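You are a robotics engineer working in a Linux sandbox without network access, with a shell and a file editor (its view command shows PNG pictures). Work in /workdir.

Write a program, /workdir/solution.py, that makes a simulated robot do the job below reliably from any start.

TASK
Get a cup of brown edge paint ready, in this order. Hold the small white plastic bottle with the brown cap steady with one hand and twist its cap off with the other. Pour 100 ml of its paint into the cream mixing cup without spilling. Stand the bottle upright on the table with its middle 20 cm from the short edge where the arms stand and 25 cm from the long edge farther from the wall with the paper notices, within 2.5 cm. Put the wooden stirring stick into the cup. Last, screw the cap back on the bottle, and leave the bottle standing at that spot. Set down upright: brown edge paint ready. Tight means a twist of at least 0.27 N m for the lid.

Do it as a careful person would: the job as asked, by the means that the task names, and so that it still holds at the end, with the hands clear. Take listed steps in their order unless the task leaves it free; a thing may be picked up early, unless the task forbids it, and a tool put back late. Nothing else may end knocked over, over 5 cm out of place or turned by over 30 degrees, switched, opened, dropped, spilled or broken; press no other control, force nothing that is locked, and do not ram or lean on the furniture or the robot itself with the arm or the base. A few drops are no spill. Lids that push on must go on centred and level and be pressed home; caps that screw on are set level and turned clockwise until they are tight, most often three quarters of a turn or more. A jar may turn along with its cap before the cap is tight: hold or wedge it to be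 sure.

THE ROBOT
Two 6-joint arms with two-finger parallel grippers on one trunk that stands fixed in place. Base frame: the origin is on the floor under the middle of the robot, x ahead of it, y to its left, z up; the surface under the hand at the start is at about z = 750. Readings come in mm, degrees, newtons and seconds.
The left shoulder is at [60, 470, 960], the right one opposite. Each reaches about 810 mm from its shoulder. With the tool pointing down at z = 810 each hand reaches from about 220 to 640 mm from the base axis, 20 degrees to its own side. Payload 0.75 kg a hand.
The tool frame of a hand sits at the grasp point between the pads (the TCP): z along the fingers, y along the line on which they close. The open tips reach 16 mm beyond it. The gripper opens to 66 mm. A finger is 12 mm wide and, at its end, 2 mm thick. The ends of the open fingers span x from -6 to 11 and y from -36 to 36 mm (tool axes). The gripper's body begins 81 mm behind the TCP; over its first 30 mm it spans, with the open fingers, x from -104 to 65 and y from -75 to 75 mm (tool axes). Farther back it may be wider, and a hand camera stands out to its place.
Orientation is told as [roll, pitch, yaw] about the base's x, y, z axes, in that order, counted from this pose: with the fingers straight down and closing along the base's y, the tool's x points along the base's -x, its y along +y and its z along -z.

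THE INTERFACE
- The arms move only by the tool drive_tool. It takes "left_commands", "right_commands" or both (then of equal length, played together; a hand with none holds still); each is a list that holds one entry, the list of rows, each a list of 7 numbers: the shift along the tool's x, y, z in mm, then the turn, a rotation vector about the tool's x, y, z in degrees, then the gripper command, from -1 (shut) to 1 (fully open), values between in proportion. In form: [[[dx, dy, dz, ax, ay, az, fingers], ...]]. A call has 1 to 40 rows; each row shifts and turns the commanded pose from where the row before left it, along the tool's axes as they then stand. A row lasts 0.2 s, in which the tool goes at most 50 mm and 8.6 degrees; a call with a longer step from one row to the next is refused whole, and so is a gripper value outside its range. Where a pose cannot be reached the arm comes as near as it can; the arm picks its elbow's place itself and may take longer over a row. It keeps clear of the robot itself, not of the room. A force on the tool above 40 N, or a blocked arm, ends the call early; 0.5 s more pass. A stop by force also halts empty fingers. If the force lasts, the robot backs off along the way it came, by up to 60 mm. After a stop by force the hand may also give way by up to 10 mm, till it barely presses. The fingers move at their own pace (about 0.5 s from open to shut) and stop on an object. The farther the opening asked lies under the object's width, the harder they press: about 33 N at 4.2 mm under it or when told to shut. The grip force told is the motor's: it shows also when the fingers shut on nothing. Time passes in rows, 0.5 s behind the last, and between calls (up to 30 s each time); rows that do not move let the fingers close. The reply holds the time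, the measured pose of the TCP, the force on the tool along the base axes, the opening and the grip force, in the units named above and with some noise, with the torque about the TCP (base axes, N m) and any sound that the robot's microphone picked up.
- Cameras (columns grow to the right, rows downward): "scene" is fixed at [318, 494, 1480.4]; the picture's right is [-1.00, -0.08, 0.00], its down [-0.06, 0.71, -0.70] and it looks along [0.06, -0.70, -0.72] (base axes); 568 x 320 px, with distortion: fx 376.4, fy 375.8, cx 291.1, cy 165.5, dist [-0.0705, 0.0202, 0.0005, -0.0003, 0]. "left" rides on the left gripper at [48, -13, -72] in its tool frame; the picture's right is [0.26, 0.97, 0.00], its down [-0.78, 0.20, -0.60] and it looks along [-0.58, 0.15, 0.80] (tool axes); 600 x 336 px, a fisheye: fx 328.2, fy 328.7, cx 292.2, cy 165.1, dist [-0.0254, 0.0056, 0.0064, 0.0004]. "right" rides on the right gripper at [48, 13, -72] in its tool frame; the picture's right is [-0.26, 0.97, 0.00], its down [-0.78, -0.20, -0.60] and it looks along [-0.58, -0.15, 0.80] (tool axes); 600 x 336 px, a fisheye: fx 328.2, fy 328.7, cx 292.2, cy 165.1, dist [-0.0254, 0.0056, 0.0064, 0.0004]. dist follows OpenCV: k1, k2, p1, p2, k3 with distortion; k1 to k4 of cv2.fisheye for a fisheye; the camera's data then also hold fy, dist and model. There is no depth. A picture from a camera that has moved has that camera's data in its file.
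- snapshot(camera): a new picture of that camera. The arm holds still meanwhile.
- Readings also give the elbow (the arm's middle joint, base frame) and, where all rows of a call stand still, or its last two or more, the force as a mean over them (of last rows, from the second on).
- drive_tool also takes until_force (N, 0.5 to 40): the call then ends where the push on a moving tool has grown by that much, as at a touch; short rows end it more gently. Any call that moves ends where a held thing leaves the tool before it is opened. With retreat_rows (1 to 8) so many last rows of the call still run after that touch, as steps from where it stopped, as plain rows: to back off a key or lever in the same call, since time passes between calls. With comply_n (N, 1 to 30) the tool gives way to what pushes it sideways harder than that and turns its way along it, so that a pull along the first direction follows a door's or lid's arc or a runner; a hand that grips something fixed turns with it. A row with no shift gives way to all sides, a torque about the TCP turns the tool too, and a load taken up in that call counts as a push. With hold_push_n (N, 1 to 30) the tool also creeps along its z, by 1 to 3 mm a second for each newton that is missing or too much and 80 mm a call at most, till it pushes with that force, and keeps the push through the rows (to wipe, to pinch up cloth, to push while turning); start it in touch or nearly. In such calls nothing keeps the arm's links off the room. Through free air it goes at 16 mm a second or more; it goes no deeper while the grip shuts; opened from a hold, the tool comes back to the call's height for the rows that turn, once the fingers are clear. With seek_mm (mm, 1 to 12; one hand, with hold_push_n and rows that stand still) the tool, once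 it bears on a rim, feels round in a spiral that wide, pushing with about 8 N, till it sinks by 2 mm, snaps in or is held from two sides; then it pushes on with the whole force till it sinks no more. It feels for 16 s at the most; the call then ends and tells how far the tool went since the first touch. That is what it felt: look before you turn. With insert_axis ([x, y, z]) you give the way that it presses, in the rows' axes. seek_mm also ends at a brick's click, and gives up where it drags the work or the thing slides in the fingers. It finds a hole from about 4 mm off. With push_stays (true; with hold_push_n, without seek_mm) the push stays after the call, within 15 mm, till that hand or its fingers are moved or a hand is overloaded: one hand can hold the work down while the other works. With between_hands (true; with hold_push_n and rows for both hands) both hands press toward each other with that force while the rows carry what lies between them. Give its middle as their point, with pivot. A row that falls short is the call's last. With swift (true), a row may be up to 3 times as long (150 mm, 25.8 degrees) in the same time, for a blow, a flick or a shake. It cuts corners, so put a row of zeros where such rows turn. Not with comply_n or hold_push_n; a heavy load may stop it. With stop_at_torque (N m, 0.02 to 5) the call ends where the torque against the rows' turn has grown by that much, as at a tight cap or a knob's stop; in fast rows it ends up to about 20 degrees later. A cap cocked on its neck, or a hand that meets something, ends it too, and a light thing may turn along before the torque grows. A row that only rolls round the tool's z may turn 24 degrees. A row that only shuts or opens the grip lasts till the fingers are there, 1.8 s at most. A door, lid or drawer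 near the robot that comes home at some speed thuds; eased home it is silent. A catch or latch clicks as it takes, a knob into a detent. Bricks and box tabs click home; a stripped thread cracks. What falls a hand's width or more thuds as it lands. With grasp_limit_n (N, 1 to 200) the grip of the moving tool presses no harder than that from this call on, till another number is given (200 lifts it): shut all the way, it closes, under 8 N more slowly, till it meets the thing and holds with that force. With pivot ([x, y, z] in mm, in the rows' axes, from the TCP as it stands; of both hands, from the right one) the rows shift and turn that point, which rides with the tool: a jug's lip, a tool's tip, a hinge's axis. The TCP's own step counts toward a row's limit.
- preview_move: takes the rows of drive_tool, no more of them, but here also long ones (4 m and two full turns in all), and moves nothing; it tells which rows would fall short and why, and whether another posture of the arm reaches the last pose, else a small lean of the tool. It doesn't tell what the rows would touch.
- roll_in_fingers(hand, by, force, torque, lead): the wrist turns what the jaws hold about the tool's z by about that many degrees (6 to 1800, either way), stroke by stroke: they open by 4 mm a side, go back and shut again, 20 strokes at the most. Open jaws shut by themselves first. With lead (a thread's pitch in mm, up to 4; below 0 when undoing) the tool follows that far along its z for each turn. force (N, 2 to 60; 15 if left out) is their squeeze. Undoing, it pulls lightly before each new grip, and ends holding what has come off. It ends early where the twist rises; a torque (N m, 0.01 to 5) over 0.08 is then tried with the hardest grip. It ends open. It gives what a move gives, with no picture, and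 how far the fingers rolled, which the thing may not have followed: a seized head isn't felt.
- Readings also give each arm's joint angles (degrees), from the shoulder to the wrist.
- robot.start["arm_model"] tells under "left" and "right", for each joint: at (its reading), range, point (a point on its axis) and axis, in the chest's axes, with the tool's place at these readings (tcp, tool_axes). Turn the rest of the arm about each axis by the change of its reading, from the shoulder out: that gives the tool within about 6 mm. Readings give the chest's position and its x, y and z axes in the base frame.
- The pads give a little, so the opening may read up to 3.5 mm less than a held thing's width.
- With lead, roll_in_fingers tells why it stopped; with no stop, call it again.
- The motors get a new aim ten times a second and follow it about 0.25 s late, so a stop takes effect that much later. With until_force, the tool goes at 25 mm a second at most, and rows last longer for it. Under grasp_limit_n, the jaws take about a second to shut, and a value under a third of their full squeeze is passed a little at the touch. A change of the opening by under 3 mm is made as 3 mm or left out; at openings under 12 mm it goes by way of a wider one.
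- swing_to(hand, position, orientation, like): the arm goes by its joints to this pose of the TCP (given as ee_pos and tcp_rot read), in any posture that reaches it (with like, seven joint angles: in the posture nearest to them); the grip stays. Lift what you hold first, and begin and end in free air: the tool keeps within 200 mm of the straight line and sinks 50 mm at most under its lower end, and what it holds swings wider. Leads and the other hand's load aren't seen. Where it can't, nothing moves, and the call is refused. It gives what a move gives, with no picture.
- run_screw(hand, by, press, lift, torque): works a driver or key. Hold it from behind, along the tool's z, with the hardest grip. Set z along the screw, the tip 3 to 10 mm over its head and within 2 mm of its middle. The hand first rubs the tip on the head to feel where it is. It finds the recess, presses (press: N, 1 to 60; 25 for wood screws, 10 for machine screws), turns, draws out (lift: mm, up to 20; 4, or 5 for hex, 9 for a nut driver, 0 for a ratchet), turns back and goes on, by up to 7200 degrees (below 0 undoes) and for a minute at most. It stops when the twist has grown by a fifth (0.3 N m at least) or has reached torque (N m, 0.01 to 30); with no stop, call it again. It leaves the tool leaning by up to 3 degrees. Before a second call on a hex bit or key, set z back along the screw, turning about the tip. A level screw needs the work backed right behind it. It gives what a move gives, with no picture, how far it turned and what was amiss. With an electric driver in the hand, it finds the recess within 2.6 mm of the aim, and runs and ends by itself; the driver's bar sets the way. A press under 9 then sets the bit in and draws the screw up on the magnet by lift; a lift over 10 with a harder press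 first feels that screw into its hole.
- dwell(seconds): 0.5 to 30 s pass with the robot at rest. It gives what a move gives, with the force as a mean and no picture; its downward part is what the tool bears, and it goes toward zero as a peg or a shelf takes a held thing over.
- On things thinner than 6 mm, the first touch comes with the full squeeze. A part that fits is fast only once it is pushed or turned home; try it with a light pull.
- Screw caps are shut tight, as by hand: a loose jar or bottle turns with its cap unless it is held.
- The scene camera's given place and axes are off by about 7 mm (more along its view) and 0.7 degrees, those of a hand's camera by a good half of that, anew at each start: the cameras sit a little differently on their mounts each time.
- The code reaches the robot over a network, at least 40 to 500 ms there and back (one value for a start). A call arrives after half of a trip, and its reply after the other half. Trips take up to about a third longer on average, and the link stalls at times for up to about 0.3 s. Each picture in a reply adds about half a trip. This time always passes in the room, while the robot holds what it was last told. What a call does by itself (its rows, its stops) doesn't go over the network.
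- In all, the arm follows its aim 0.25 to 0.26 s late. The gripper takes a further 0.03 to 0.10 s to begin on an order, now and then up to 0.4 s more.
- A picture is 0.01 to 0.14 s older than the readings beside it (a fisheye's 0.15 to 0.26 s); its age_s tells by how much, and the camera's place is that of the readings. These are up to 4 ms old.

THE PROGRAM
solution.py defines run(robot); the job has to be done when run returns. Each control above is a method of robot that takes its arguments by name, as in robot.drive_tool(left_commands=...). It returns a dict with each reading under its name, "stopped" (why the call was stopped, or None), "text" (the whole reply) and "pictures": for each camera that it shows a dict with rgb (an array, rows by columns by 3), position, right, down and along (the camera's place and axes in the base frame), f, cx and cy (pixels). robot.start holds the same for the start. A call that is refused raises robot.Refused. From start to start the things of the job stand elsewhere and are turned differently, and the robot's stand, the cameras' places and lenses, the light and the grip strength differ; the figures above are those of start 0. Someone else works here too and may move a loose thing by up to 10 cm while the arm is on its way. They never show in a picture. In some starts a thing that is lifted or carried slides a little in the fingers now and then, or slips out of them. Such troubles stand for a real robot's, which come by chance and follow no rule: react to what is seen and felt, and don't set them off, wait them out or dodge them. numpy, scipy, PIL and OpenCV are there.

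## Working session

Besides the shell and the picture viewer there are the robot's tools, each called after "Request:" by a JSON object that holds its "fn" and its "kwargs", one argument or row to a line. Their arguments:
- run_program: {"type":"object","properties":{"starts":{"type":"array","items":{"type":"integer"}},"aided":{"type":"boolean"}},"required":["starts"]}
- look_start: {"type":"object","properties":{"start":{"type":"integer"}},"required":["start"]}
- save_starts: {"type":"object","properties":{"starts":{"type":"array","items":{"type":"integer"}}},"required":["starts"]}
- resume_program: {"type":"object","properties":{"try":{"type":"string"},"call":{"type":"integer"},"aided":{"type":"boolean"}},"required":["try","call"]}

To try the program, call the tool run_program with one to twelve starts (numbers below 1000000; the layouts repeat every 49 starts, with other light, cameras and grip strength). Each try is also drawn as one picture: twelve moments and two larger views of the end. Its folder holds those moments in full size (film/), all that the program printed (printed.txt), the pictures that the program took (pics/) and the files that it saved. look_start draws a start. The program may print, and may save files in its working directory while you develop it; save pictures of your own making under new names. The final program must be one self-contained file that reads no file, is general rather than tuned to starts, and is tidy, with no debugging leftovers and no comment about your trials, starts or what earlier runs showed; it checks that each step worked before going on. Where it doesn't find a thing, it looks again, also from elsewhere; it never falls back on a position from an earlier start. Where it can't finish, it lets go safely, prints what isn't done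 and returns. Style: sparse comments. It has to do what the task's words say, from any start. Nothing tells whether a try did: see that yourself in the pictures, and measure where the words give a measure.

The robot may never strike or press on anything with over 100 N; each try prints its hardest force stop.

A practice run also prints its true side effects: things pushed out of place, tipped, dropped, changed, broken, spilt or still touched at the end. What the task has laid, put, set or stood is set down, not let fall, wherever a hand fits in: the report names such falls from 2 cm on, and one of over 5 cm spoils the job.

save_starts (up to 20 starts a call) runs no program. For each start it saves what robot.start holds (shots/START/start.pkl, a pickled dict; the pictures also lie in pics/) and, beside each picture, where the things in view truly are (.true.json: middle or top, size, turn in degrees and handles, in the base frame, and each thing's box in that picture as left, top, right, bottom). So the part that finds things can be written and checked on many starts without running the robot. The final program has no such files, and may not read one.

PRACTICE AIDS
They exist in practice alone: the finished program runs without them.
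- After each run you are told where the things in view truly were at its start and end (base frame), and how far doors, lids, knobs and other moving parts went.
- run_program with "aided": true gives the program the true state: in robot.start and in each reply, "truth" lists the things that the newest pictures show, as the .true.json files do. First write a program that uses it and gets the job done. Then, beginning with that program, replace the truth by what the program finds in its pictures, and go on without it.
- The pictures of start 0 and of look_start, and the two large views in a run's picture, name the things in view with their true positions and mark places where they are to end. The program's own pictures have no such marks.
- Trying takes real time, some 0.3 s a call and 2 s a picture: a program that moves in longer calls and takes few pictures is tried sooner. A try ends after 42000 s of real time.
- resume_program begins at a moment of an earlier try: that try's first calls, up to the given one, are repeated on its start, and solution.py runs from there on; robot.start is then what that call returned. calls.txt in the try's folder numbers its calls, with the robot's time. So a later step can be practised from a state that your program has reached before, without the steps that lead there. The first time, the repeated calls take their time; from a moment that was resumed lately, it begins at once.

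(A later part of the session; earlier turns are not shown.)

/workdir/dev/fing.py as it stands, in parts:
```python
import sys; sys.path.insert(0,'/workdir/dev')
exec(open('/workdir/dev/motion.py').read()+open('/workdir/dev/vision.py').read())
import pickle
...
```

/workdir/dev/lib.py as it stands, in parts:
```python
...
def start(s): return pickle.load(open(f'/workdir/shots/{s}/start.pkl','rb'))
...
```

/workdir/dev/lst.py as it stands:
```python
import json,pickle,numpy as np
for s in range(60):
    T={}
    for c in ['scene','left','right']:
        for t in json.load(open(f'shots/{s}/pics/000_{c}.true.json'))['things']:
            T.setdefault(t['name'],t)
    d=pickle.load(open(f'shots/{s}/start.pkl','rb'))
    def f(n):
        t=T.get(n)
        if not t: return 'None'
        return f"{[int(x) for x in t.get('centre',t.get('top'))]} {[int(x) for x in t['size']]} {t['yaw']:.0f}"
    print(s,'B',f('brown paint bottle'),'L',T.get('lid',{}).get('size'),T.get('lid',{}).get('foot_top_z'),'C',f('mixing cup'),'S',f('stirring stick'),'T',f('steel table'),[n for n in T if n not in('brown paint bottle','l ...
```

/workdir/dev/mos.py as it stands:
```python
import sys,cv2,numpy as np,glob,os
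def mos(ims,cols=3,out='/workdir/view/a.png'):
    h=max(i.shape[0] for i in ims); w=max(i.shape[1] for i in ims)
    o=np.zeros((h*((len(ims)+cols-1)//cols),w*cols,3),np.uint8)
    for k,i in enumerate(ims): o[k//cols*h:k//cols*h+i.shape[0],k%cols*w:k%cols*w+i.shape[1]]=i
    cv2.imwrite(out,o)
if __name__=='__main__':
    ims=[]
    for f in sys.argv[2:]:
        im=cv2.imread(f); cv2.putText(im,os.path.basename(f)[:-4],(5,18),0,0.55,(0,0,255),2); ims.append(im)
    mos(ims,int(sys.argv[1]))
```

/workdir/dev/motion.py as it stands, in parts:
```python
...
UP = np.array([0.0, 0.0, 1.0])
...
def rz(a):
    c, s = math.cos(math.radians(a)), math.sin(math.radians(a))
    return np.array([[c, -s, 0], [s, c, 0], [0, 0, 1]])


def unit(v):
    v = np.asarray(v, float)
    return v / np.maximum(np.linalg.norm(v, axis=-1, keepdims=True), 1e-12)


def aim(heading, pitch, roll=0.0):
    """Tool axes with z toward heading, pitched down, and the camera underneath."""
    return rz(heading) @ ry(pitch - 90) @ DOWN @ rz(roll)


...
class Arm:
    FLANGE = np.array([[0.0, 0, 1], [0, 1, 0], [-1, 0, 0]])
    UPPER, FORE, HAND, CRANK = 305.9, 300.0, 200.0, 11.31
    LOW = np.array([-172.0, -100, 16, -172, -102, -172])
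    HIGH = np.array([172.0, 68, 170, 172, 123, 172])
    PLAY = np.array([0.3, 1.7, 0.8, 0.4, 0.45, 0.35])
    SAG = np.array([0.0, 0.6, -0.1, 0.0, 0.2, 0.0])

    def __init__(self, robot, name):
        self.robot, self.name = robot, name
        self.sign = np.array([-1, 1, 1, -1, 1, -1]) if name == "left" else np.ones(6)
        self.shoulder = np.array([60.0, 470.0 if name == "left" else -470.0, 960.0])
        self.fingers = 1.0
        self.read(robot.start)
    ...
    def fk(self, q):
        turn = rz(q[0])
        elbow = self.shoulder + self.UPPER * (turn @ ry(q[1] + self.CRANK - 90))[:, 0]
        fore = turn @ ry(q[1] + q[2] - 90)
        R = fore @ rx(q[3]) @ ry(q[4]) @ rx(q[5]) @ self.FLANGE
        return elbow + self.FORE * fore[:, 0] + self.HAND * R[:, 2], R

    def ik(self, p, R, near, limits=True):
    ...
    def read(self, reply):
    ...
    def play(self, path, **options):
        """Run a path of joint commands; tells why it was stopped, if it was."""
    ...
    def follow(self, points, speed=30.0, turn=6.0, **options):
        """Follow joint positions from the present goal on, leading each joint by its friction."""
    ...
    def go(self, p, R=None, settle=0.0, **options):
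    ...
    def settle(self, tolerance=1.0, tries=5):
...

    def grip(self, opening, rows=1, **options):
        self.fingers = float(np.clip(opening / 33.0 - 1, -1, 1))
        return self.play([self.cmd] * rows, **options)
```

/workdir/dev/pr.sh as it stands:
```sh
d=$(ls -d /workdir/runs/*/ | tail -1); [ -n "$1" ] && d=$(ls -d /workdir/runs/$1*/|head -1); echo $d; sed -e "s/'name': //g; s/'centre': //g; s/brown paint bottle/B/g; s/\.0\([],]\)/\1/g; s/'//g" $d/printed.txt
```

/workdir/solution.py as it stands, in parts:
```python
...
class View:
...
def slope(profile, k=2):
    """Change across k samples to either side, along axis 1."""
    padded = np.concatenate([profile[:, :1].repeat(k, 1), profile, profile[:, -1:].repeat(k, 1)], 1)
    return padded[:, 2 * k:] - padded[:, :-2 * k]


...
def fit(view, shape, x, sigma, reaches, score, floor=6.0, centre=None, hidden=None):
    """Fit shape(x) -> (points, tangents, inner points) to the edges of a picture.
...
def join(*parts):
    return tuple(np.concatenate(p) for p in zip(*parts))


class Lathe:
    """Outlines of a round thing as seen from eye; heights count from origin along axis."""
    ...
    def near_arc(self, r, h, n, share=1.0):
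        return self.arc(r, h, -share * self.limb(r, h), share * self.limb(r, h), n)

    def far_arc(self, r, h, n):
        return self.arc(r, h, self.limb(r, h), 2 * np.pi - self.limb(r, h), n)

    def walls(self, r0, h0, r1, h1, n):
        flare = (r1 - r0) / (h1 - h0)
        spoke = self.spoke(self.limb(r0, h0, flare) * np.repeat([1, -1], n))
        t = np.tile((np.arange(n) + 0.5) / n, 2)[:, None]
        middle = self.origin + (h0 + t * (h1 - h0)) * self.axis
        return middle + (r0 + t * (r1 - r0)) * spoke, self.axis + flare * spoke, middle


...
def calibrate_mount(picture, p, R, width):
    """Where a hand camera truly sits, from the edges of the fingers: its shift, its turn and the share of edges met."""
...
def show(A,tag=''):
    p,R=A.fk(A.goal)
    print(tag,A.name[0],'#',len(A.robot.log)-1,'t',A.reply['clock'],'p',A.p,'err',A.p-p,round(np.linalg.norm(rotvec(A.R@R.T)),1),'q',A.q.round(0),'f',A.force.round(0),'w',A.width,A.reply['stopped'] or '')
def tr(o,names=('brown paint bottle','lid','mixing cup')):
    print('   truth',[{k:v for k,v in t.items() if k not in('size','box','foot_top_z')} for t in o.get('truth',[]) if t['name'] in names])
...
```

View /workdir/runs/009_start0/film.png

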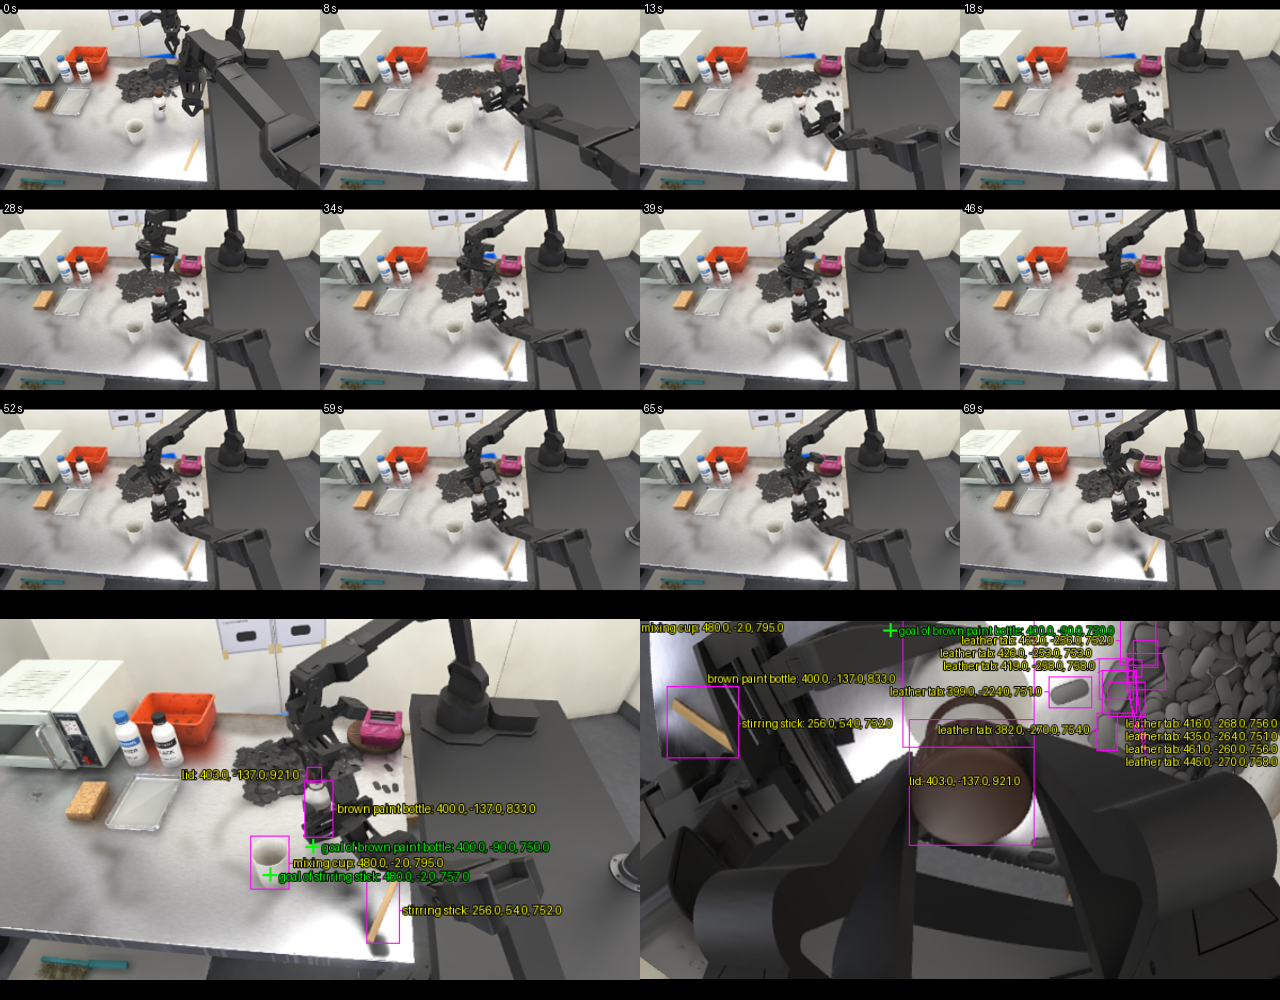

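```bash
cd /workdir && cat runs/009_start0/calls.txt | cut -c1-150 | tail -20; cat shots/0/pics/000_scene.true.json | python3 -c "
import json,sys
d=json.load(sys.stdin)
for k,v in d.items():
    if k!='things': print(k,v)
for t in d['things']: print(t)"; python3 dev/lst.py | head -70
```

```text
38 41.6 s snapshot
39 43.9 s drive_tool
40 45.9 s drive_tool
41 48.1 s drive_tool
42 50.1 s drive_tool
43 52.4 s drive_tool
44 54.6 s drive_tool
45 56.8 s drive_tool
46 58.8 s drive_tool
47 61.0 s drive_tool
48 63.2 s drive_tool
49 65.2 s drive_tool
50 65.3 s snapshot
51 65.5 s snapshot
52 66.4 s drive_tool
53 67.3 s drive_tool
54 68.2 s drive_tool
55 69.0 s drive_tool
56 69.1 s snapshot
57 69.3 s snapshot
time_s 0.0
{'name': 'brown paint bottle', 'centre': [400.0, -135.0, 824.0], 'size': [56.0, 56.0, 148.0], 'yaw': -90.0, 'tilt': 0, 'foot_top_z': [750.0, 898.0], 'box': [270, 151, 295, 196]}
{'name': 'mixing cup', 'centre': [480.0, -2.0, 795.0], 'size': [72.0, 70.0, 90.0], 'yaw': -35.0, 'tilt': 0, 'foot_top_z': [750.0, 840.0], 'box': [222, 192, 256, 239]}
{'name': 'steel table', 'top': [830.0, -220.0, 750.0], 'size': [740.0, 1240.0], 'yaw': -90.0}
{'name': 'stirring stick', 'centre': [256.0, 54.0, 752.0], 'size': [150.0, 14.0, 4.0], 'yaw': 70.0, 'tilt': 0, 'foot_top_z': [750.0, 754.0], 'box': [325, 230, 354, 287]}
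{'name': 'lid', 'centre': [400.0, -135.0, 893.0], 'size': [34.0, 34.0, 16.0], 'yaw': -90.0, 'tilt': 0, 'foot_top_z': [885.0, 901.0], 'box': [274, 140, 289, 155]}
{'name': 'leather tab', 'centre': [382.0, -270.0, 754.0], 'size': [31.0, 16.0, 2.0], 'yaw': 33.0, 'tilt': 5, 'foot_top_z': [752.0, 756.0], 'box': [289, 148, 300, 155]}
{'name': 'leather tab', 'centre': [419.0, -258.0, 758.0], 'size': [31.0, 16.0, 2.0], 'yaw': 1.0, 'tilt': 18, 'foot_top_z': [753.0, 763.0]}
{'name': 'leather tab', 'centre': [370.0, -275.0, 752.0], 'size': [31.0, 16.0, 2.0], 'yaw': 75.0, 'tilt': 5, 'foot_top_z': [750.0, 755.0], 'box': [295, 146, 302, 155]}
{'name': 'leather tab', 'centre': [339.0, -272.0, 751.0], 'size': [31.0, 16.0, 2.0], 'yaw': -40.0, 'tilt': 0, 'foot_top_z': [750.0, 752.0], 'box': [305, 150, 315, 156]}
{'name': 'leather tab', 'centre': [347.0, -286.0, 753.0], 'size': [31.0, 16.0, 2.0], 'yaw': -79.0, 'tilt': 7, 'foot_top_z': [750.0, 756.0], 'box': [304, 145, 310, 152]}
{'name': 'leather tab', 'centre': [409.0, -277.0, 757.0], 'size': [31.0, 16.0, 2.0], 'yaw': 5.0, 'tilt': 14, 'foot_top_z': [752.0, 762.0]}
{'name': 'leather tab', 'centre': [378.0, -317.0, 761.0], 'size': [31.0, 16.0, 2.0], 'yaw': 74.0, 'tilt': 5, 'foot_top_z': [758.0, 764.0], 'box': [293, 134, 301, 143]}
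{'name': 'leather tab', 'centre': [399.0, -224.0, 751.0], 'size': [31.0, 16.0, 2.0], 'yaw': -45.0, 'tilt': 0, 'foot_top_z': [750.0, 752.0]}
{'name': 'leather tab', 'centre': [416.0, -268.0, 756.0], 'size': [31.0, 16.0, 2.0], 'yaw': -33.0, 'tilt': 3, 'foot_top_z': [754.0, 758.0]}
{'name': 'leather tab', 'centre': [408.0, -299.0, 758.0], 'size': [31.0, 16.0, 2.0], 'yaw': -36.0, 'tilt': 11, 'foot_top_z': [754.0, 762.0]}
{'name': 'leather tab', 'centre': [365.0, -298.0, 751.0], 'size': [31.0, 16.0, 2.0], 'yaw': -96.0, 'tilt': 0, 'foot_top_z': [750.0, 752.0], 'box': [298, 142, 304, 149]}
0 B [400, -135, 824] [56, 56, 148] -90 L [34.0, 34.0, 16.0] [885.0, 901.0] C [480, -2, 795] [72, 70, 90] -35 S [256, 54, 752] [150, 14, 4] 70 T [830, -220, 750] [740, 1240] -90 []
1 B [456, -69, 824] [56, 56, 148] 9 L [34.0, 34.0, 16.0] [885.0, 901.0] C [620, 62, 795] [72, 70, 90] 121 S [418, 0, 752] [150, 14, 4] -5 T [830, -220, 750] [740, 1240] -90 []
2 B [449, -83, 824] [56, 56, 148] -132 L [34.0, 34.0, 16.0] [885.0, 901.0] C [411, 148, 795] [72, 70, 90] -147 S [254, 102, 752] [150, 14, 4] -39 T [830, -170, 750] [740, 1240] -90 []
3 B [391, -115, 824] [56, 56, 148] -138 L [34.0, 34.0, 16.0] [885.0, 901.0] C [492, -7, 795] [72, 70, 90] -52 S [280, 51, 752] [150, 14, 4] -69 T [830, -270, 750] [740, 1240] -90 []
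4 B [343, -45, 824] [56, 56, 148] 39 L [34.0, 34.0, 16.0] [885.0, 901.0] C [402, 68, 795] [72, 70, 90] -98 S [286, 100, 752] [150, 14, 4] 19 T [830, -170, 750] [740, 1240] -90 []
5 B [378, -8, 824] [56, 56, 148] 40 L [34.0, 34.0, 16.0] [885.0, 901.0] C [474, 25, 795] [72, 70, 90] -97 S [279, 87, 752] [150, 14, 4] -144 T [830, -220, 750] [740, 1240] -90 []
6 B [497, -129, 824] [56, 56, 148] 71 L [34.0, 34.0, 16.0] [885.0, 901.0] C [539, -27, 795] [72, 70, 90] 63 S [280, 69, 752] [150, 14, 4] -45 T [830, -220, 750] [740, 1240] -90 []
7 B [301, -144, 824] [56, 56, 148] 167 L [34.0, 34.0, 16.0] [885.0, 901.0] C [484, 10, 795] [72, 70, 90] -48 S [345, 10, 752] [150, 14, 4] 158 T [830, -220, 750] [740, 1240] -90 []
8 B [420, -61, 824] [56, 56, 148] 18 L [34.0, 34.0, 16.0] [885.0, 901.0] C [504, 149, 795] [72, 70, 90] -12 S [349, 73, 752] [150, 14, 4] 142 T [880, -170, 750] [740, 1240] -90 []
9 B [367, -65, 824] [56, 56, 148] -109 L [34.0, 34.0, 16.0] [885.0, 901.0] C [591, -82, 795] [72, 70, 90] 139 S [353, 70, 752] [150, 14, 4] 154 T [880, -220, 750] [740, 1240] -90 []
10 B [383, -108, 824] [56, 56, 148] -20 L [34.0, 34.0, 16.0] [885.0, 901.0] C [558, 114, 795] [72, 70, 90] -79 S [427, 165, 752] [150, 14, 4] 154 T [830, -170, 750] [740, 1240] -90 []
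11 B [309, -221, 824] [56, 56, 148] 82 L [34.0, 34.0, 16.0] [885.0, 901.0] C [511, -94, 795] [72, 70, 90] 21 S [346, 121, 752] [150, 14, 4] 144 T [830, -220, 750] [740, 1240] -90 ['pink paint box flap']
12 B [419, -143, 824] [56, 56, 148] 48 L [34.0, 34.0, 16.0] [885.0, 901.0] C [398, 4, 795] [72, 70, 90] 11 S [249, -85, 752] [150, 14, 4] -73 T [830, -220, 750] [740, 1240] -90 []
13 B [368, -91, 824] [56, 56, 148] -3 L [34.0, 34.0, 16.0] [885.0, 901.0] C [514, 28, 795] [72, 70, 90] -66 S [250, -113, 752] [150, 14, 4] -88 T [830, -270, 750] [740, 1240] -90 []
14 B [420, -157, 824] [56, 56, 148] -49 L [34.0, 34.0, 16.0] [885.0, 901.0] C [453, 43, 795] [72, 70, 90] 40 S [240, 23, 752] [150, 14, 4] 75 T [830, -220, 750] [740, 1240] -90 []
15 B [307, -112, 824] [56, 56, 148] 148 L [34.0, 34.0, 16.0] [885.0, 901.0] C [384, 34, 795] [72, 70, 90] 3 S [266, 78, 752] [150, 14, 4] -140 T [830, -220, 750] [740, 1240] -90 []
16 B [512, -105, 824] [56, 56, 148] 172 L [34.0, 34.0, 16.0] [885.0, 901.0] C [583, -4, 795] [72, 70, 90] -179 S [323, 89, 752] [150, 14, 4] -82 T [830, -220, 750] [740, 1240] -90 []
17 B [355, -64, 824] [56, 56, 148] -102 L [34.0, 34.0, 16.0] [885.0, 901.0] C [493, -109, 795] [72, 70, 90] -119 S [261, 78, 752] [150, 14, 4] 49 T [830, -220, 750] [740, 1240] -90 []
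18 B [475, -149, 824] [56, 56, 148] 87 L [34.0, 34.0, 16.0] [885.0, 901.0] C [588, -53, 795] [72, 70, 90] -21 S [346, -78, 752] [150, 14, 4] -6 T [830, -270, 750] [740, 1240] -90 []
19 B [486, -56, 824] [56, 56, 148] -62 L [34.0, 34.0, 16.0] [885.0, 901.0] C [381, 75, 795] [72, 70, 90] 46 S [245, 1, 752] [150, 14, 4] -65 T [830, -170, 750] [740, 1240] -90 []
20 B [565, -102, 824] [56, 56, 148] -149 L [34.0, 34.0, 16.0] [885.0, 901.0] C [570, 101, 795] [72, 70, 90] 57 S [299, -2, 752] [150, 14, 4] 38 T None ['pink box roller', 'edge paint box', 'round bamboo stand', 'pink paint box flap']
21 B [305, -244, 824] [56, 56, 148] -84 L [34.0, 34.0, 16.0] [885.0, 901.0] C [568, -48, 795] [72, 70, 90] -126 S [369, -68, 752] [150, 14, 4] -165 T [830, -270, 750] [740, 1240] -90 ['pink paint box flap']
22 B [407, -119, 824] [56, 56, 148] -34 L [34.0, 34.0, 16.0] [885.0, 901.0] C [558, -101, 795] [72, 70, 90] 178 S [338, 65, 752] [150, 14, 4] 11 T [880, -220, 750] [740, 1240] -90 []
23 B [483, -147, 824] [56, 56, 148] 25 L [34.0, 34.0, 16.0] [885.0, 901.0] C [438, 86, 795] [72, 70, 90] 178 S [311, -13, 752] [150, 14, 4] -118 T [880, -220, 750] [740, 1240] -90 []
24 B [433, -209, 824] [56, 56, 148] -102 L [34.0, 34.0, 16.0] [885.0, 901.0] C [518, 61, 795] [72, 70, 90] 126 S [347, -83, 752] [150, 14, 4] 45 T [880, -270, 750] [740, 1240] -90 []
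25 B [363, -204, 824] [56, 56, 148] 102 L [34.0, 34.0, 16.0] [885.0, 901.0] C [409, 17, 795] [72, 70, 90] -170 S [314, -23, 752] [150, 14, 4] 125 T [830, -270, 750] [740, 1240] -90 []
26 B [336, -233, 824] [56, 56, 148] -149 L [34.0, 34.0, 16.0] [885.0, 901.0] C [552, -2, 795] [72, 70, 90] 158 S [255, -45, 752] [150, 14, 4] 25 T [830, -270, 750] [740, 1240] -90 ['pink paint box flap']
27 B [511, -54, 824] [56, 56, 148] 169 L [34.0, 34.0, 16.0] [885.0, 901.0] C [628, 26, 795] [72, 70, 90] 9 S [329, 9, 752] [150, 14, 4] -40 T [830, -220, 750] [740, 1240] -90 []
28 B [523, -122, 824] [56, 56, 148] 179 L [34.0, 34.0, 16.0] [885.0, 901.0] C [452, 20, 795] [72, 70, 90] 13 S [283, -12, 752] [150, 14, 4] 178 T [830, -220, 750] [740, 1240] -90 []
29 B [404, -79, 824] [56, 56, 148] -33 L [34.0, 34.0, 16.0] [885.0, 901.0] C [623, 16, 795] [72, 70, 90] -39 S [361, 85, 752] [150, 14, 4] -165 T [830, -270, 750] [740, 1240] -90 []
30 B [430, -122, 824] [56, 56, 148] 150 L [34.0, 34.0, 16.0] [885.0, 901.0] C [563, 116, 795] [72, 70, 90] -41 S [283, 56, 752] [150, 14, 4] 160 T [830, -220, 750] [740, 1240] -90 []
31 B [501, -72, 824] [56, 56, 148] 135 L [34.0, 34.0, 16.0] [885.0, 901.0] C [553, 125, 795] [72, 70, 90] -174 S [299, 156, 752] [150, 14, 4] -13 T [830, -170, 750] [740, 1240] -90 []
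32 B [353, -64, 824] [56, 56, 148] 108 L [34.0, 34.0, 16.0] [885.0, 901.0] C [519, -4, 795] [72, 70, 90] 6 S [245, 24, 752] [150, 14, 4] 46 T [830, -220, 750] [740, 1240] -90 []
33 B [351, -265, 824] [56, 56, 148] -45 L [34.0, 34.0, 16.0] [885.0, 901.0] C [449, -18, 795] [72, 70, 90] 76 S [350, -152, 752] [150, 14, 4] 120 T [880, -270, 750] [740, 1240] -90 ['pink paint box flap']
34 B [356, -167, 824] [56, 56, 148] -38 L [34.0, 34.0, 16.0] [885.0, 901.0] C [507, -62, 795] [72, 70, 90] 175 S [238, 95, 752] [150, 14, 4] -111 T [830, -220, 750] [740, 1240] -90 []
35 B [416, -177, 824] [56, 56, 148] 19 L [34.0, 34.0, 16.0] [885.0, 901.0] C [530, 42, 795] [72, 70, 90] 36 S [377, 4, 752] [150, 14, 4] 63 T [830, -270, 750] [740, 1240] -90 []
36 B [414, -121, 824] [56, 56, 148] 23 L [34.0, 34.0, 16.0] [885.0, 901.0] C [492, 25, 795] [72, 70, 90] 36 S [296, -141, 752] [150, 14, 4] 51 T [880, -270, 750] [740, 1240] -90 []
37 B [315, -207, 824] [56, 56, 148] 81 L [34.0, 34.0, 16.0] [885.0, 901.0] C [572, -57, 795] [72, 70, 90] -161 S [361, -20, 752] [150, 14, 4] 9 T [830, -220, 750] [740, 1240] -90 ['pink paint box flap']
38 B [515, -70, 824] [56, 56, 148] -135 L [34.0, 34.0, 16.0] [885.0, 901.0] C [617, 123, 795] [72, 70, 90] 155 S [324, 109, 752] [150, 14, 4] -73 T [830, -170, 750] [740, 1240] -90 []
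39 B [483, -170, 824] [56, 56, 148] -41 L [34.0, 34.0, 16.0] [885.0, 901.0] C [563, -2, 795] [72, 70, 90] -153 S [277, -9, 752] [150, 14, 4] 46 T [830, -270, 750] [740, 1240] -90 []
40 B [467, 7, 824] [56, 56, 148] 131 L [34.0, 34.0, 16.0] [885.0, 901.0] C [584, 129, 795] [72, 70, 90] -101 S [327, 40, 752] [150, 14, 4] -153 T [880, -170, 750] [740, 1240] -90 []
41 B [457, -98, 824] [56, 56, 148] -115 L [34.0, 34.0, 16.0] [885.0, 901.0] C [541, 2, 795] [72, 70, 90] -142 S [353, 102, 752] [150, 14, 4] 40 T [830, -220, 750] [740, 1240] -90 []
42 B [424, -77, 824] [56, 56, 148] -68 L [34.0, 34.0, 16.0] [885.0, 901.0] C [532, 85, 795] [72, 70, 90] 70 S [338, 111, 752] [150, 14, 4] -164 T [830, -220, 750] [740, 1240] -90 []
43 B [424, -109, 824] [56, 56, 148] -12 L [34.0, 34.0, 16.0] [885.0, 901.0] C [521, 59, 795] [72, 70, 90] 176 S [436, 117, 752] [150, 14, 4] -84 T [880, -170, 750] [740, 1240] -90 []
44 B [298, -211, 824] [56, 56, 148] 56 L [34.0, 34.0, 16.0] [885.0, 901.0] C [555, -79, 795] [72, 70, 90] -34 S [249, -67, 752] [150, 14, 4] 110 T [830, -220, 750] [740, 1240] -90 ['pink paint box flap']
45 B [441, -35, 824] [56, 56, 148] -136 L [34.0, 34.0, 16.0] [885.0, 901.0] C [627, 95, 795] [72, 70, 90] 95 S [442, 91, 752] [150, 14, 4] 106 T [830, -170, 750] [740, 1240] -90 []
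46 B [559, 11, 824] [56, 56, 148] -105 L [34.0, 34.0, 16.0] [885.0, 901.0] C [637, 190, 795] [72, 70, 90] 15 S [384, -103, 752] [150, 14, 4] -22 T [955, 148, 750] [740, 1240] -45 []
47 B [418, -179, 824] [56, 56, 148] -12 L [34.0, 34.0, 16.0] [885.0, 901.0] C [530, 18, 795] [72, 70, 90] 144 S [293, 44, 752] [150, 14, 4] -85 T [830, -270, 750] [740, 1240] -90 []
48 B [409, -125, 824] [56, 56, 148] -77 L [34.0, 34.0, 16.0] [885.0, 901.0] C [634, 25, 795] [72, 70, 90] -153 S [361, 53, 752] [150, 14, 4] 47 T [830, -270, 750] [740, 1240] -90 []
49 B [400, -135, 824] [56, 56, 148] -90 L [34.0, 34.0, 16.0] [885.0, 901.0] C [480, -2, 795] [72, 70, 90] -35 S [256, 54, 752] [150, 14, 4] 70 T [830, -220, 750] [740, 1240] -90 []
50 B [456, -69, 824] [56, 56, 148] 9 L [34.0, 34.0, 16.0] [885.0, 901.0] C [620, 62, 795] [72, 70, 90] 121 S [418, 0, 752] [150, 14, 4] -5 T [830, -220, 750] [740, 1240] -90 []
51 B [449, -83, 824] [56, 56, 148] -132 L [34.0, 34.0, 16.0] [885.0, 901.0] C [411, 148, 795] [72, 70, 90] -147 S [254, 102, 752] [150, 14, 4] -39 T [830, -170, 750] [740, 1240] -90 []
52 B [391, -115, 824] [56, 56, 148] -138 L [34.0, 34.0, 16.0] [885.0, 901.0] C [492, -7, 795] [72, 70, 90] -52 S [280, 51, 752] [150, 14, 4] -68 T [830, -270, 750] [740, 1240] -90 []
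53 B [343, -45, 824] [56, 56, 148] 39 L [34.0, 34.0, 16.0] [885.0, 901.0] C [402, 68, 795] [72, 70, 90] -98 S [286, 100, 752] [150, 14, 4] 19 T [830, -170, 750] [740, 1240] -90 []
54 B [378, -8, 824] [56, 56, 148] 40 L [34.0, 34.0, 16.0] [885.0, 901.0] C [474, 25, 795] [72, 70, 90] -97 S [279, 87, 752] [150, 14, 4] -144 T [830, -220, 750] [740, 1240] -90 []
55 B [497, -129, 824] [56, 56, 148] 71 L [34.0, 34.0, 16.0] [885.0, 901.0] C [539, -27, 795] [72, 70, 90] 63 S [280, 69, 752] [150, 14, 4] -45 T [830, -220, 750] [740, 1240] -90 []
56 B [301, -144, 824] [56, 56, 148] 167 L [34.0, 34.0, 16.0] [885.0, 901.0] C [484, 10, 795] [72, 70, 90] -48 S [345, 10, 752] [150, 14, 4] 158 T [830, -220, 750] [740, 1240] -90 []
57 B [420, -61, 824] [56, 56, 148] 18 L [34.0, 34.0, 16.0] [885.0, 901.0] C [504, 149, 795] [72, 70, 90] -12 S [349, 73, 752] [150, 14, 4] 142 T [880, -170, 750] [740, 1240] -90 []
58 B [367, -65, 824] [56, 56, 148] -109 L [34.0, 34.0, 16.0] [885.0, 901.0] C [591, -82, 795] [72, 70, 90] 139 S [353, 70, 752] [150, 14, 4] 154 T [880, -220, 750] [740, 1240] -90 []
59 B [383, -108, 824] [56, 56, 148] -20 L [34.0, 34.0, 16.0] [885.0, 901.0] C [558, 114, 795] [72, 70, 90] -79 S [427, 165, 752] [150, 14, 4] 154 T [830, -170, 750] [740, 1240] -90 []
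```

```bash
cd /workdir && python3 - <<'E'
s=open('dev/motion.py').read()
s=s.replace("PLAY = np.array([0.3, 1.7, 0.8, 0.4, 0.45, 0.35])","PLAY = np.array([0.3, 2.0, 0.9, 0.4, 0.45, 0.35])")
s=s.replace('''    def grip(self''','''    def relax(self):
        """Command the middle of each joint's friction band, so that the arm does not creep."""
        self.play([self.q - self.SAG])
        self.goal = self.q.copy()

    def grip(self''')
open('dev/motion.py','w').write(s)
E
cat > dev/x4.py <<'E'
def colour(p): return np.linalg.norm(slope(p),axis=-1)/1.7
def capfit(v,c0):
    def shape(x):
        L=Lathe(x[:3],UP,v.eye)
        return join(L.far_arc(16.3,8,40),L.walls(16.8,-8,16.8,6,5),L.near_arc(16.8,-8-x[3],20))
    x,met,seen=fit(v,shape,[*c0,1],[20,20,20,3],(14,8,5,3,2,2),colour); print('cap',x,met.mean()); return x[:3]
def body(robot):
    L,R=Arm(robot,'left'),Arm(robot,'right')
    cal={A.name:calibrate_mount(robot.start['pictures'][A.name],A.p,A.R,A.width)[:2] for A in(L,R)}; cal['scene']=((0,0,0),(0,0,0))
    def snap(*cs,t=True):
        for c in cs: o=robot.snapshot(camera=c)
        if t: tr(o)
        return View(o['pictures'][c],*cal[c])
    B=np.array([400-5,-135-3.5,838.]); C=np.array([480,-2,840.])
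    R.follow([np.array([10,0,90,0,90,0.])])
    G=aim(-55,12); pre=B-90*G[:,2]
    q1=L.ik(pre+[0,0,130],G,np.array([0,0,0,0,-30,0.]))
    qa=q1.copy(); qa[3]=0; qa[5]=0; qa[4]=-25; qb=L.goal.copy(); qb[3]=0
    L.follow([qb,qa,q1])
    L.go(pre,G,settle=1)
    L.go(B+3*G[:,2],G,settle=1,speed=10); L.relax(); show(L)
    L.grip(0); show(L); snap('left')
    c=np.array([t['centre'] for t in L.reply['truth'] if t['name']=='lid'][0])
    q=R.ik(c+[0,0,110],aim(45,90),R.goal); q[5]=160; R.follow([q],turn=8); R.settle(); show(R); c=capfit(snap('right'),c)
    H=R.fk(R.goal)[1]
    R.go(c-H@[1.5,0,40],settle=1); show(R); c=capfit(snap('right'),c)
    R.go(c-H@[1.5,0,7],settle=.7,speed=8); R.relax(); show(R); c=capfit(snap('right'),c); print((c-R.p)@R.R)
    R.grip(0); show(R)
    q=R.goal.copy(); q[5]-=330; R.follow([q],turn=8); show(R); show(L); snap('left','right')
    R.go(R.p+[0,0,20],speed=6); show(R); snap('left','right')
    R.go(R.p+[0,0,40],speed=10); show(R); snap('left','right')
    # view pose
    best=None
    for h in range(0,360,10):
        H=aim(h,90); p=C-H@(230*np.array([-.27,-.353,.894])+[48,13,-72]); q=R.ik(p,H,R.goal)
        if q is None: continue
        s=(p-C)@G[:,2]
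        if best is None or s>best[0]: best=s,q
    R.follow([best[1]],turn=8); show(R); snap('right')
    mouth=G.T@np.array([0,0,898-838.])+[0,0,-3]; axis=G.T@UP
    side=np.cross(UP,unit(G[:,2]*[1,1,0]))
    def pose(roll,high):
        Rr=G@rz(-roll); a=Rr@axis; d=unit(-UP+a*a[2]+1e-3*side)
        return C+[0,0,high]-12*side-(Rr@mouth+13*d)+[-5,-3.5,0],Rr
    print('axis',G@rz(-60)@axis,side)
    L.go(L.p+[0,0,50],speed=10); show(L); snap('left')
    L.go(*pose(40,55),speed=15,turn=3,settle=1.5); show(L); snap('scene','left','right')
    for roll in [48,54,58,62,65,68,70,72,74,76,78,80,82,84]:
        L.go(*pose(roll,np.interp(roll,[40,60,90],[55,35,25])),turn=1); show(L,roll); print(L.reply['text'].split('\n')[-1][:200]); snap('right',t=False); robot.dwell(seconds=2); snap('scene','right')
    L.go(*pose(40,55),turn=5); snap('right')
E
cat dev/{motion,vision,shapes,logw,x4}.py > solution.py
```

```text
(no output)
```

Request:
{"fn": "run_program", "kwargs": {
  "starts": [0],
  "aided": true
}}

```text
start 0: the program ran to its end; ended at 144 s after 132 calls; force stops 0; side effects: brown bottle tipped; brown bottle is still touched; brown bottle/cap is still touched; brown bottle does not stay where it was left; picture: runs/010_start0/film.png
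truly, at the start (base frame, mm): brown paint bottle middle [400.0, -135.0, 824.0], turned -90.0 degrees; mixing cup middle [480.0, -2.0, 795.0], turned -35.0 degrees; steel table top [830.0, -220.0, 750.0], turned -90.0 degrees; stirring stick middle [256.0, 54.0, 752.0], turned 70.0 degrees; lid middle [400.0, -135.0, 893.0], turned -90.0 degrees; leather tab middle [382.0, -270.0, 754.0], turned 33.0 degrees; leather tab middle [419.0, -258.0, 758.0], turned 1.0 degrees; leather tab middle [370.0, -275.0, 752.0], turned 75.0 degrees; leather tab middle [339.0, -272.0, 751.0], turned -40.0 degrees; leather tab middle [347.0, -286.0, 753.0], turned -79.0 degrees; leather tab middle [409.0, -277.0, 757.0], turned 5.0 degrees; leather tab middle [378.0, -317.0, 761.0], turned 74.0 degrees; leather tab middle [399.0, -224.0, 751.0], turned -45.0 degrees; leather tab middle [416.0, -268.0, 756.0], turned -33.0 degrees; leather tab middle [408.0, -299.0, 758.0], turned -36.0 degrees; leather tab middle [365.0, -298.0, 751.0], turned -96.0 degrees
truly, at the end (base frame, mm): brown paint bottle middle [424.0, -42.0, 847.0], turned -75.0 degrees; mixing cup middle [486.0, 1.0, 795.0], turned -34.0 degrees; steel table top [830.0, -220.0, 750.0], turned -90.0 degrees; stirring stick middle [256.0, 54.0, 752.0], turned 70.0 degrees; lid middle [455.0, -69.0, 965.0], turned 177.0 degrees; leather tab middle [399.0, -224.0, 751.0], turned -45.0 degrees; leather tab middle [539.0, -223.0, 758.0], turned -51.0 degrees; leather tab middle [527.0, -229.0, 755.0], turned 25.0 degrees; leather tab middle [554.0, -213.0, 752.0], turned -19.0 degrees; leather tab middle [538.0, -225.0, 754.0], turned -52.0 degrees; leather tab middle [426.0, -253.0, 753.0], turned 3.0 degrees;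 leather tab middle [522.0, -237.0, 756.0], turned -4.0 degrees; leather tab middle [419.0, -258.0, 758.0], turned 1.0 degrees; leather tab middle [462.0, -256.0, 752.0], turned 7.0 degrees; leather tab middle [494.0, -252.0, 754.0], turned 14.0 degrees; leather tab middle [461.0, -260.0, 756.0], turned 33.0 degrees
truly, parts that move: pink paint box flap turns from 0 (shut) to 115 (open) degrees: -0 at the start, -0 to -0 on the way, -0 at the end
l # 106 t 119.0 p [423.2 -58.  867.5] err [ 0.26 -0.48  2.44] 0.3 q [-56.  44.  96.  -1. -38. -75.] f [  5.  -7. -11.] w 50.8 
chest axes: [[1.0, 0.0, 0.0], [0.0, 1.0, 0.0], [0.0, 0.0, 1.0]]
   truth [{'name': 'brown paint bottle', 'centre': [415.0, -62.0, 868.0], 'yaw': -53.0, 'tilt': 74}, {'name': 'mixing cup', 'centre': [485.0, 1.0, 795.0], 'yaw': -34.0, 'tilt': 0}, {'name': 'lid', 'centre': [455.0, -69.0, 966.0], 'yaw': 177.0, 'tilt': 1}]
78 l # 111 t 123.7 p [422.4 -58.8 868.9] err [-0.72 -0.95  2.44] 0.4 q [-56.  43.  96.  -1. -38. -78.] f [  4.  -8. -10.] w 50.8 
chest axes: [[1.0, 0.0, 0.0], [0.0, 1.0, 0.0], [0.0, 0.0, 1.0]]
   truth [{'name': 'brown paint bottle', 'centre': [414.0, -63.0, 870.0], 'yaw': -52.0, 'tilt': 76}, {'name': 'mixing cup', 'centre': [485.0, 1.0, 795.0], 'yaw': -34.0, 'tilt': 0}, {'name': 'lid', 'centre': [455.0, -69.0, 966.0], 'yaw': 177.0, 'tilt': 1}]
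80 l # 116 t 128.4 p [422.6 -58.2 867.9] err [-0.75 -0.07  0.04] 0.3 q [-56.  43.  96.  -1. -37. -79.] f [ 1. -2. -8.] w 50.8 
chest axes: [[1.0, 0.0, 0.0], [0.0, 1.0, 0.0], [0.0, 0.0, 1.0]]
   truth [{'name': 'brown paint bottle', 'centre': [415.0, -63.0, 870.0], 'yaw': -50.0, 'tilt': 78}, {'name': 'mixing cup', 'centre': [485.0, 1.0, 795.0], 'yaw': -34.0, 'tilt': 0}, {'name': 'lid', 'centre': [455.0, -69.0, 965.0], 'yaw': 177.0, 'tilt': 1}]
82 l # 121 t 133.1 p [423.4 -58.4 869.2] err [-0.25 -0.04 -0.05] 0.2 q [-56.  43.  96.  -1. -37. -81.] f [  2.  -2. -11.] w 50.8 
chest axes: [[1.0, 0.0, 0.0], [0.0, 1.0, 0.0], [0.0, 0.0, 1.0]]
   truth [{'name': 'brown paint bottle', 'centre': [415.0, -64.0, 872.0], 'yaw': -49.0, 'tilt': 80}, {'name': 'mixing cup', 'centre': [485.0, 1.0, 795.0], 'yaw': -34.0, 'tilt': 0}, {'name': 'lid', 'centre': [455.0, -69.0, 965.0], 'yaw': 177.0, 'tilt': 1}]
84 l # 126 t 137.8 p [422.4 -59.8 872.3] err [-1.6  -1.25  1.65] 0.5 q [-56.  43.  96.  -1. -37. -84.] f [  1.  -5. -10.] w 50.8 
chest axes: [[1.0, 0.0, 0.0], [0.0, 1.0, 0.0], [0.0, 0.0, 1.0]]
   truth [{'name': 'brown paint bottle', 'centre': [414.0, -65.0, 875.0], 'yaw': -48.0, 'tilt': 82}, {'name': 'mixing cup', 'centre': [485.0, 1.0, 795.0], 'yaw': -34.0, 'tilt': 0}, {'name': 'lid', 'centre': [455.0, -69.0, 965.0], 'yaw': 177.0, 'tilt': 1}]
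   truth [{'name': 'brown paint bottle', 'centre': [424.0, -42.0, 847.0], 'yaw': -75.0, 'tilt': 39}, {'name': 'mixing cup', 'centre': [486.0, 1.0, 795.0], 'yaw': -34.0, 'tilt': 0}, {'name': 'lid', 'centre': [455.0, -69.0, 965.0], 'yaw': 177.0, 'tilt': 1}]
```

```bash
cd /workdir && sh dev/pr.sh | grep -v "^chest" | head -36 | cut -c1-230; ls runs/010_start0/pics | tr '\n' ' '; python3 dev/mos.py 3 $(ls runs/010_start0/pics/*right.png | awk 'NR>=8 && (NR%2==0)' | head -15)
```

```text
/workdir/runs/010_start0/
 l # 14 t 20.7 p [ 397.7 -141.   837.2] err [-0. -0.  0.] 0.0 q [-63.  56.  76. -17. -31.  13.] f [-2.  5. -1.] w 66.1 
 l # 15 t 22.3 p [ 397.4 -141.2  837. ] err [-0.3 -0.2 -0.2] 0.1 q [-64.  56.  76. -17. -31.  13.] f [-1.  3. -0.] w 50.8 
   truth [{B, [401, -134, 824], yaw: -90, tilt: 0}, {mixing cup, [480, -2, 795], yaw: -35, tilt: 0}, {lid, [401, -134, 894], yaw: -90, tilt: 0}]
 r # 22 t 31.2 p [ 400.4 -135.1 1003.1] err [-0.6 -1.1 -0.9] 0.4 q [ 45.  24.  66.  -0.  89. 160.] f [-11. -12.  -6.] w 66.1 
   truth [{B, [401, -135, 824], yaw: -90, tilt: 0}, {mixing cup, [480, -2, 795], yaw: -35, tilt: 0}, {lid, [401, -135, 894], yaw: -90, tilt: 0}]
cap [ 405.62 -131.69  894.07    0.27] 0.9571428571428572
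 r # 29 t 37.0 p [ 404.9 -133.5  935. ] err [-0.07 -0.46  0.93] 0.3 q [ 44.  27.  76.   0.  77. 160.] f [-12. -11.  -4.] w 66.1 
   truth [{B, [401, -135, 824], yaw: -90, tilt: 0}, {mixing cup, [480, -2, 795], yaw: -35, tilt: 0}, {lid, [401, -135, 894], yaw: -90, tilt: 0}]
cap [ 402.81 -131.05  892.69    2.18] 0.9571428571428572
 r # 35 t 42.5 p [ 402.8 -131.6  899.7] err [0. 0. 0.] 0.0 q [ 45.  29.  80.  -0.  71. 160.] f [9. 8. 3.] w 66.1 
   truth [{B, [401, -135, 824], yaw: -90, tilt: 0}, {mixing cup, [480, -2, 795], yaw: -35, tilt: 0}, {lid, [401, -135, 894], yaw: -90, tilt: 0}]
cap [ 401.43 -130.98  892.04    3.09] 0.9285714285714286
[-0.04 -1.54  7.65]
 r # 37 t 44.2 p [ 402.1 -131.   899.8] err [-0.7  0.6  0.1] 0.1 q [ 45.  29.  80.  -0.  71. 160.] f [5. 5. 1.] w 31.9 
 r # 39 t 54.2 p [ 403.1 -131.5  902.6] err [0.3 0.1 2.9] 0.2 q [  45.   28.   80.   -0.   72. -170.] f [2. 2. 2.] w 31.9 
 l # 39 t 22.3 p [ 397.4 -141.2  837. ] err [-0.3 -0.2 -0.2] 0.1 q [-64.  56.  76. -17. -31.  13.] f [-1.  3. -0.] w 50.8 
   truth [{B, [402, -134, 824], yaw: -90, tilt: 0}, {mixing cup, [480, -2, 795], yaw: -35, tilt: 0}, {lid, [402, -135, 897], yaw: -120, tilt: 3}]
 r # 42 t 56.3 p [ 405.3 -129.6  915. ] err [ 2.2  1.9 -7.6] 0.2 q [  45.   28.   77.   -0.   74. -170.] f [-0. -2. -8.] w 31.9 
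   truth [{B, [402, -134, 824], yaw: -90, tilt: 0}, {mixing cup, [480, -2, 795], yaw: -35, tilt: 0}, {lid, [404, -133, 910], yaw: -119, tilt: 3}]
 r # 45 t 58.5 p [ 404.2 -129.8  951.9] err [-1.1 -0.2 -3.1] 0.4 q [  45.   27.   73.   -0.   81. -170.] f [ 1.  0. -8.] w 31.9 
   truth [{B, [402, -134, 824], yaw: -90, tilt: 0}, {mixing cup, [480, -2, 795], yaw: -35, tilt: 0}, {lid, [403, -133, 947], yaw: -119, tilt: 3}]
 r # 48 t 61.6 p [457.1 -65.6 975.5] err [-1.02  2.5   1.88] 0.5 q [  45.   56.   15.    0.  109. -105.] f [-7. -7. -0.] w 31.9 
   truth [{B, [401, -134, 824], yaw: -90, tilt: 0}, {mixing cup, [480, -2, 795], yaw: -35, tilt: 0}, {lid, [456, -70, 970], yaw: 177, tilt: 1}]
axis [0.64 0.57 0.52] [ 0.82  0.57 -0.  ]
 l # 50 t 63.8 p [ 395.7 -139.   871.3] err [ -1.7   2.2 -15.7] 1.4 q [-64.  50.  79. -20. -26.  16.] f [ 11. -22. -14.] w 50.8 
   truth [{B, [399, -132, 858], yaw: -90, tilt: 2}, {mixing cup, [480, -2, 795], yaw: -35, tilt: 0}, {lid, [456, -69, 970], yaw: 177, tilt: 1}]
 l # 57 t 72.0 p [428.6 -45.6 856.1] err [-1.18 -0.44  0.11] 0.2 q [-54.  44.  97.   1. -40. -41.] f [ 3. -5.  4.] w 50.8 
   truth [{B, [423, -45, 847], yaw: -75, tilt: 39}, {mixing cup, [483, 1, 795], yaw: -34, tilt: 0}, {lid, [456, -69, 970], yaw: 177, tilt: 1}]
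48 l # 61 t 75.3 p [425.4 -50.7 854.5] err [-1.26 -1.84 -0.35] 0.3 q [-55.  45.  97.   0. -40. -48.] f [-8. 14.  6.] w 50.8 
   truth [{B, [420, -52, 847], yaw: -71, tilt: 47}, {mixing cup, [485, 1, 795], yaw: -34, tilt: 0}, {lid, [455, -69, 970], yaw: 177, tilt: 1}]
54 l # 66 t 80.8 p [425.5 -51.4 853.7] err [ 0.6  -0.08 -0.68] 0.5 q [-55.  45.  97.   1. -40. -55.] f [-6. 10.  3.] w 50.8 
   truth [{B, [419, -54, 848], yaw: -68, tilt: 53}, {mixing cup, [485, 1, 795], yaw: -34, tilt: 0}, {lid, [455, -69, 969], yaw: 177, tilt: 1}]
58 l # 71 t 85.7 p [425.  -52.3 853.2] err [ 0.99  0.49 -1.01] 0.5 q [-55.  45.  96.  -1. -39. -57.] f [-8. 11.  4.] w 50.8 
   truth [{B, [418, -55, 847], yaw: -64, tilt: 57}, {mixing cup, [485, 1, 795], yaw: -34, tilt: 0}, {lid, [455, -69, 968], yaw: 177, tilt: 1}]
62 l # 76 t 90.8 p [422.2 -54.6 852.2] err [-1.16 -0.49 -3.27] 0.4 q [-55.  45.  96.  -0. -39. -62.] f [-3.  4.  1.] w 50.8 
000_left.json 000_left.png 000_right.json 000_right.png 000_scene.json 000_scene.png 019_left.json 019_left.png 027_right.json 027_right.png 035_right.json 035_right.png 042_right.json 042_right.png 047_left.json 047_left.png 048_right.json 048_right.png 050_left.json 050_left.png 051_right.json 051_right.png 054_left.json 054_left.png 055_right.json 055_right.png 057_right.json 057_right.png 060_left.json 060_left.png 068_scene.json 068_scene.png 069_left.json 069_left.png 070_right.json 070_right.png 072_right.json 072_right.png 075_scene.json 075_scene.png 076_right.json 076_right.png 078_right.json 078_right.png 081_scene.json 081_scene.png 082_right.json 082_right.png 084_right.json 084_right.png 086_scene.json 086_scene.png 087_right.json 087_right.png 089_right.json 089_right.png 091_scene.json 091_scene.png 092_right.json 092_right.png 094_right.json 094_right.png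 096_scene.json 096_scene.png 097_right.json 097_right.png 099_right.json 099_right.png 101_scene.json 101_scene.png 102_right.json 102_right.png 104_right.json 104_right.png 106_scene.json 106_scene.png 107_right.json 107_right.png 109_right.json 109_right.png 111_scene.json 111_scene.png 112_right.json 112_right.png 114_right.json 114_right.png 116_scene.json 116_scene.png 117_right.json 117_right.png 119_right.json 119_right.png 121_scene.json 121_scene.png 122_right.json 122_right.png 124_right.json 124_right.png 126_scene.json 126_scene.png 127_right.json 127_right.png 129_right.json 129_right.png 131_scene.json 131_scene.png 132_right.json 132_right.png 134_right.json 134_right.png 136_scene.json 136_scene.png 137_right.json 137_right.png 139_right.json 139_right.png 141_scene.json 141_scene.png 142_right.json 142_right.png 144_right.json 144_right.png 
```

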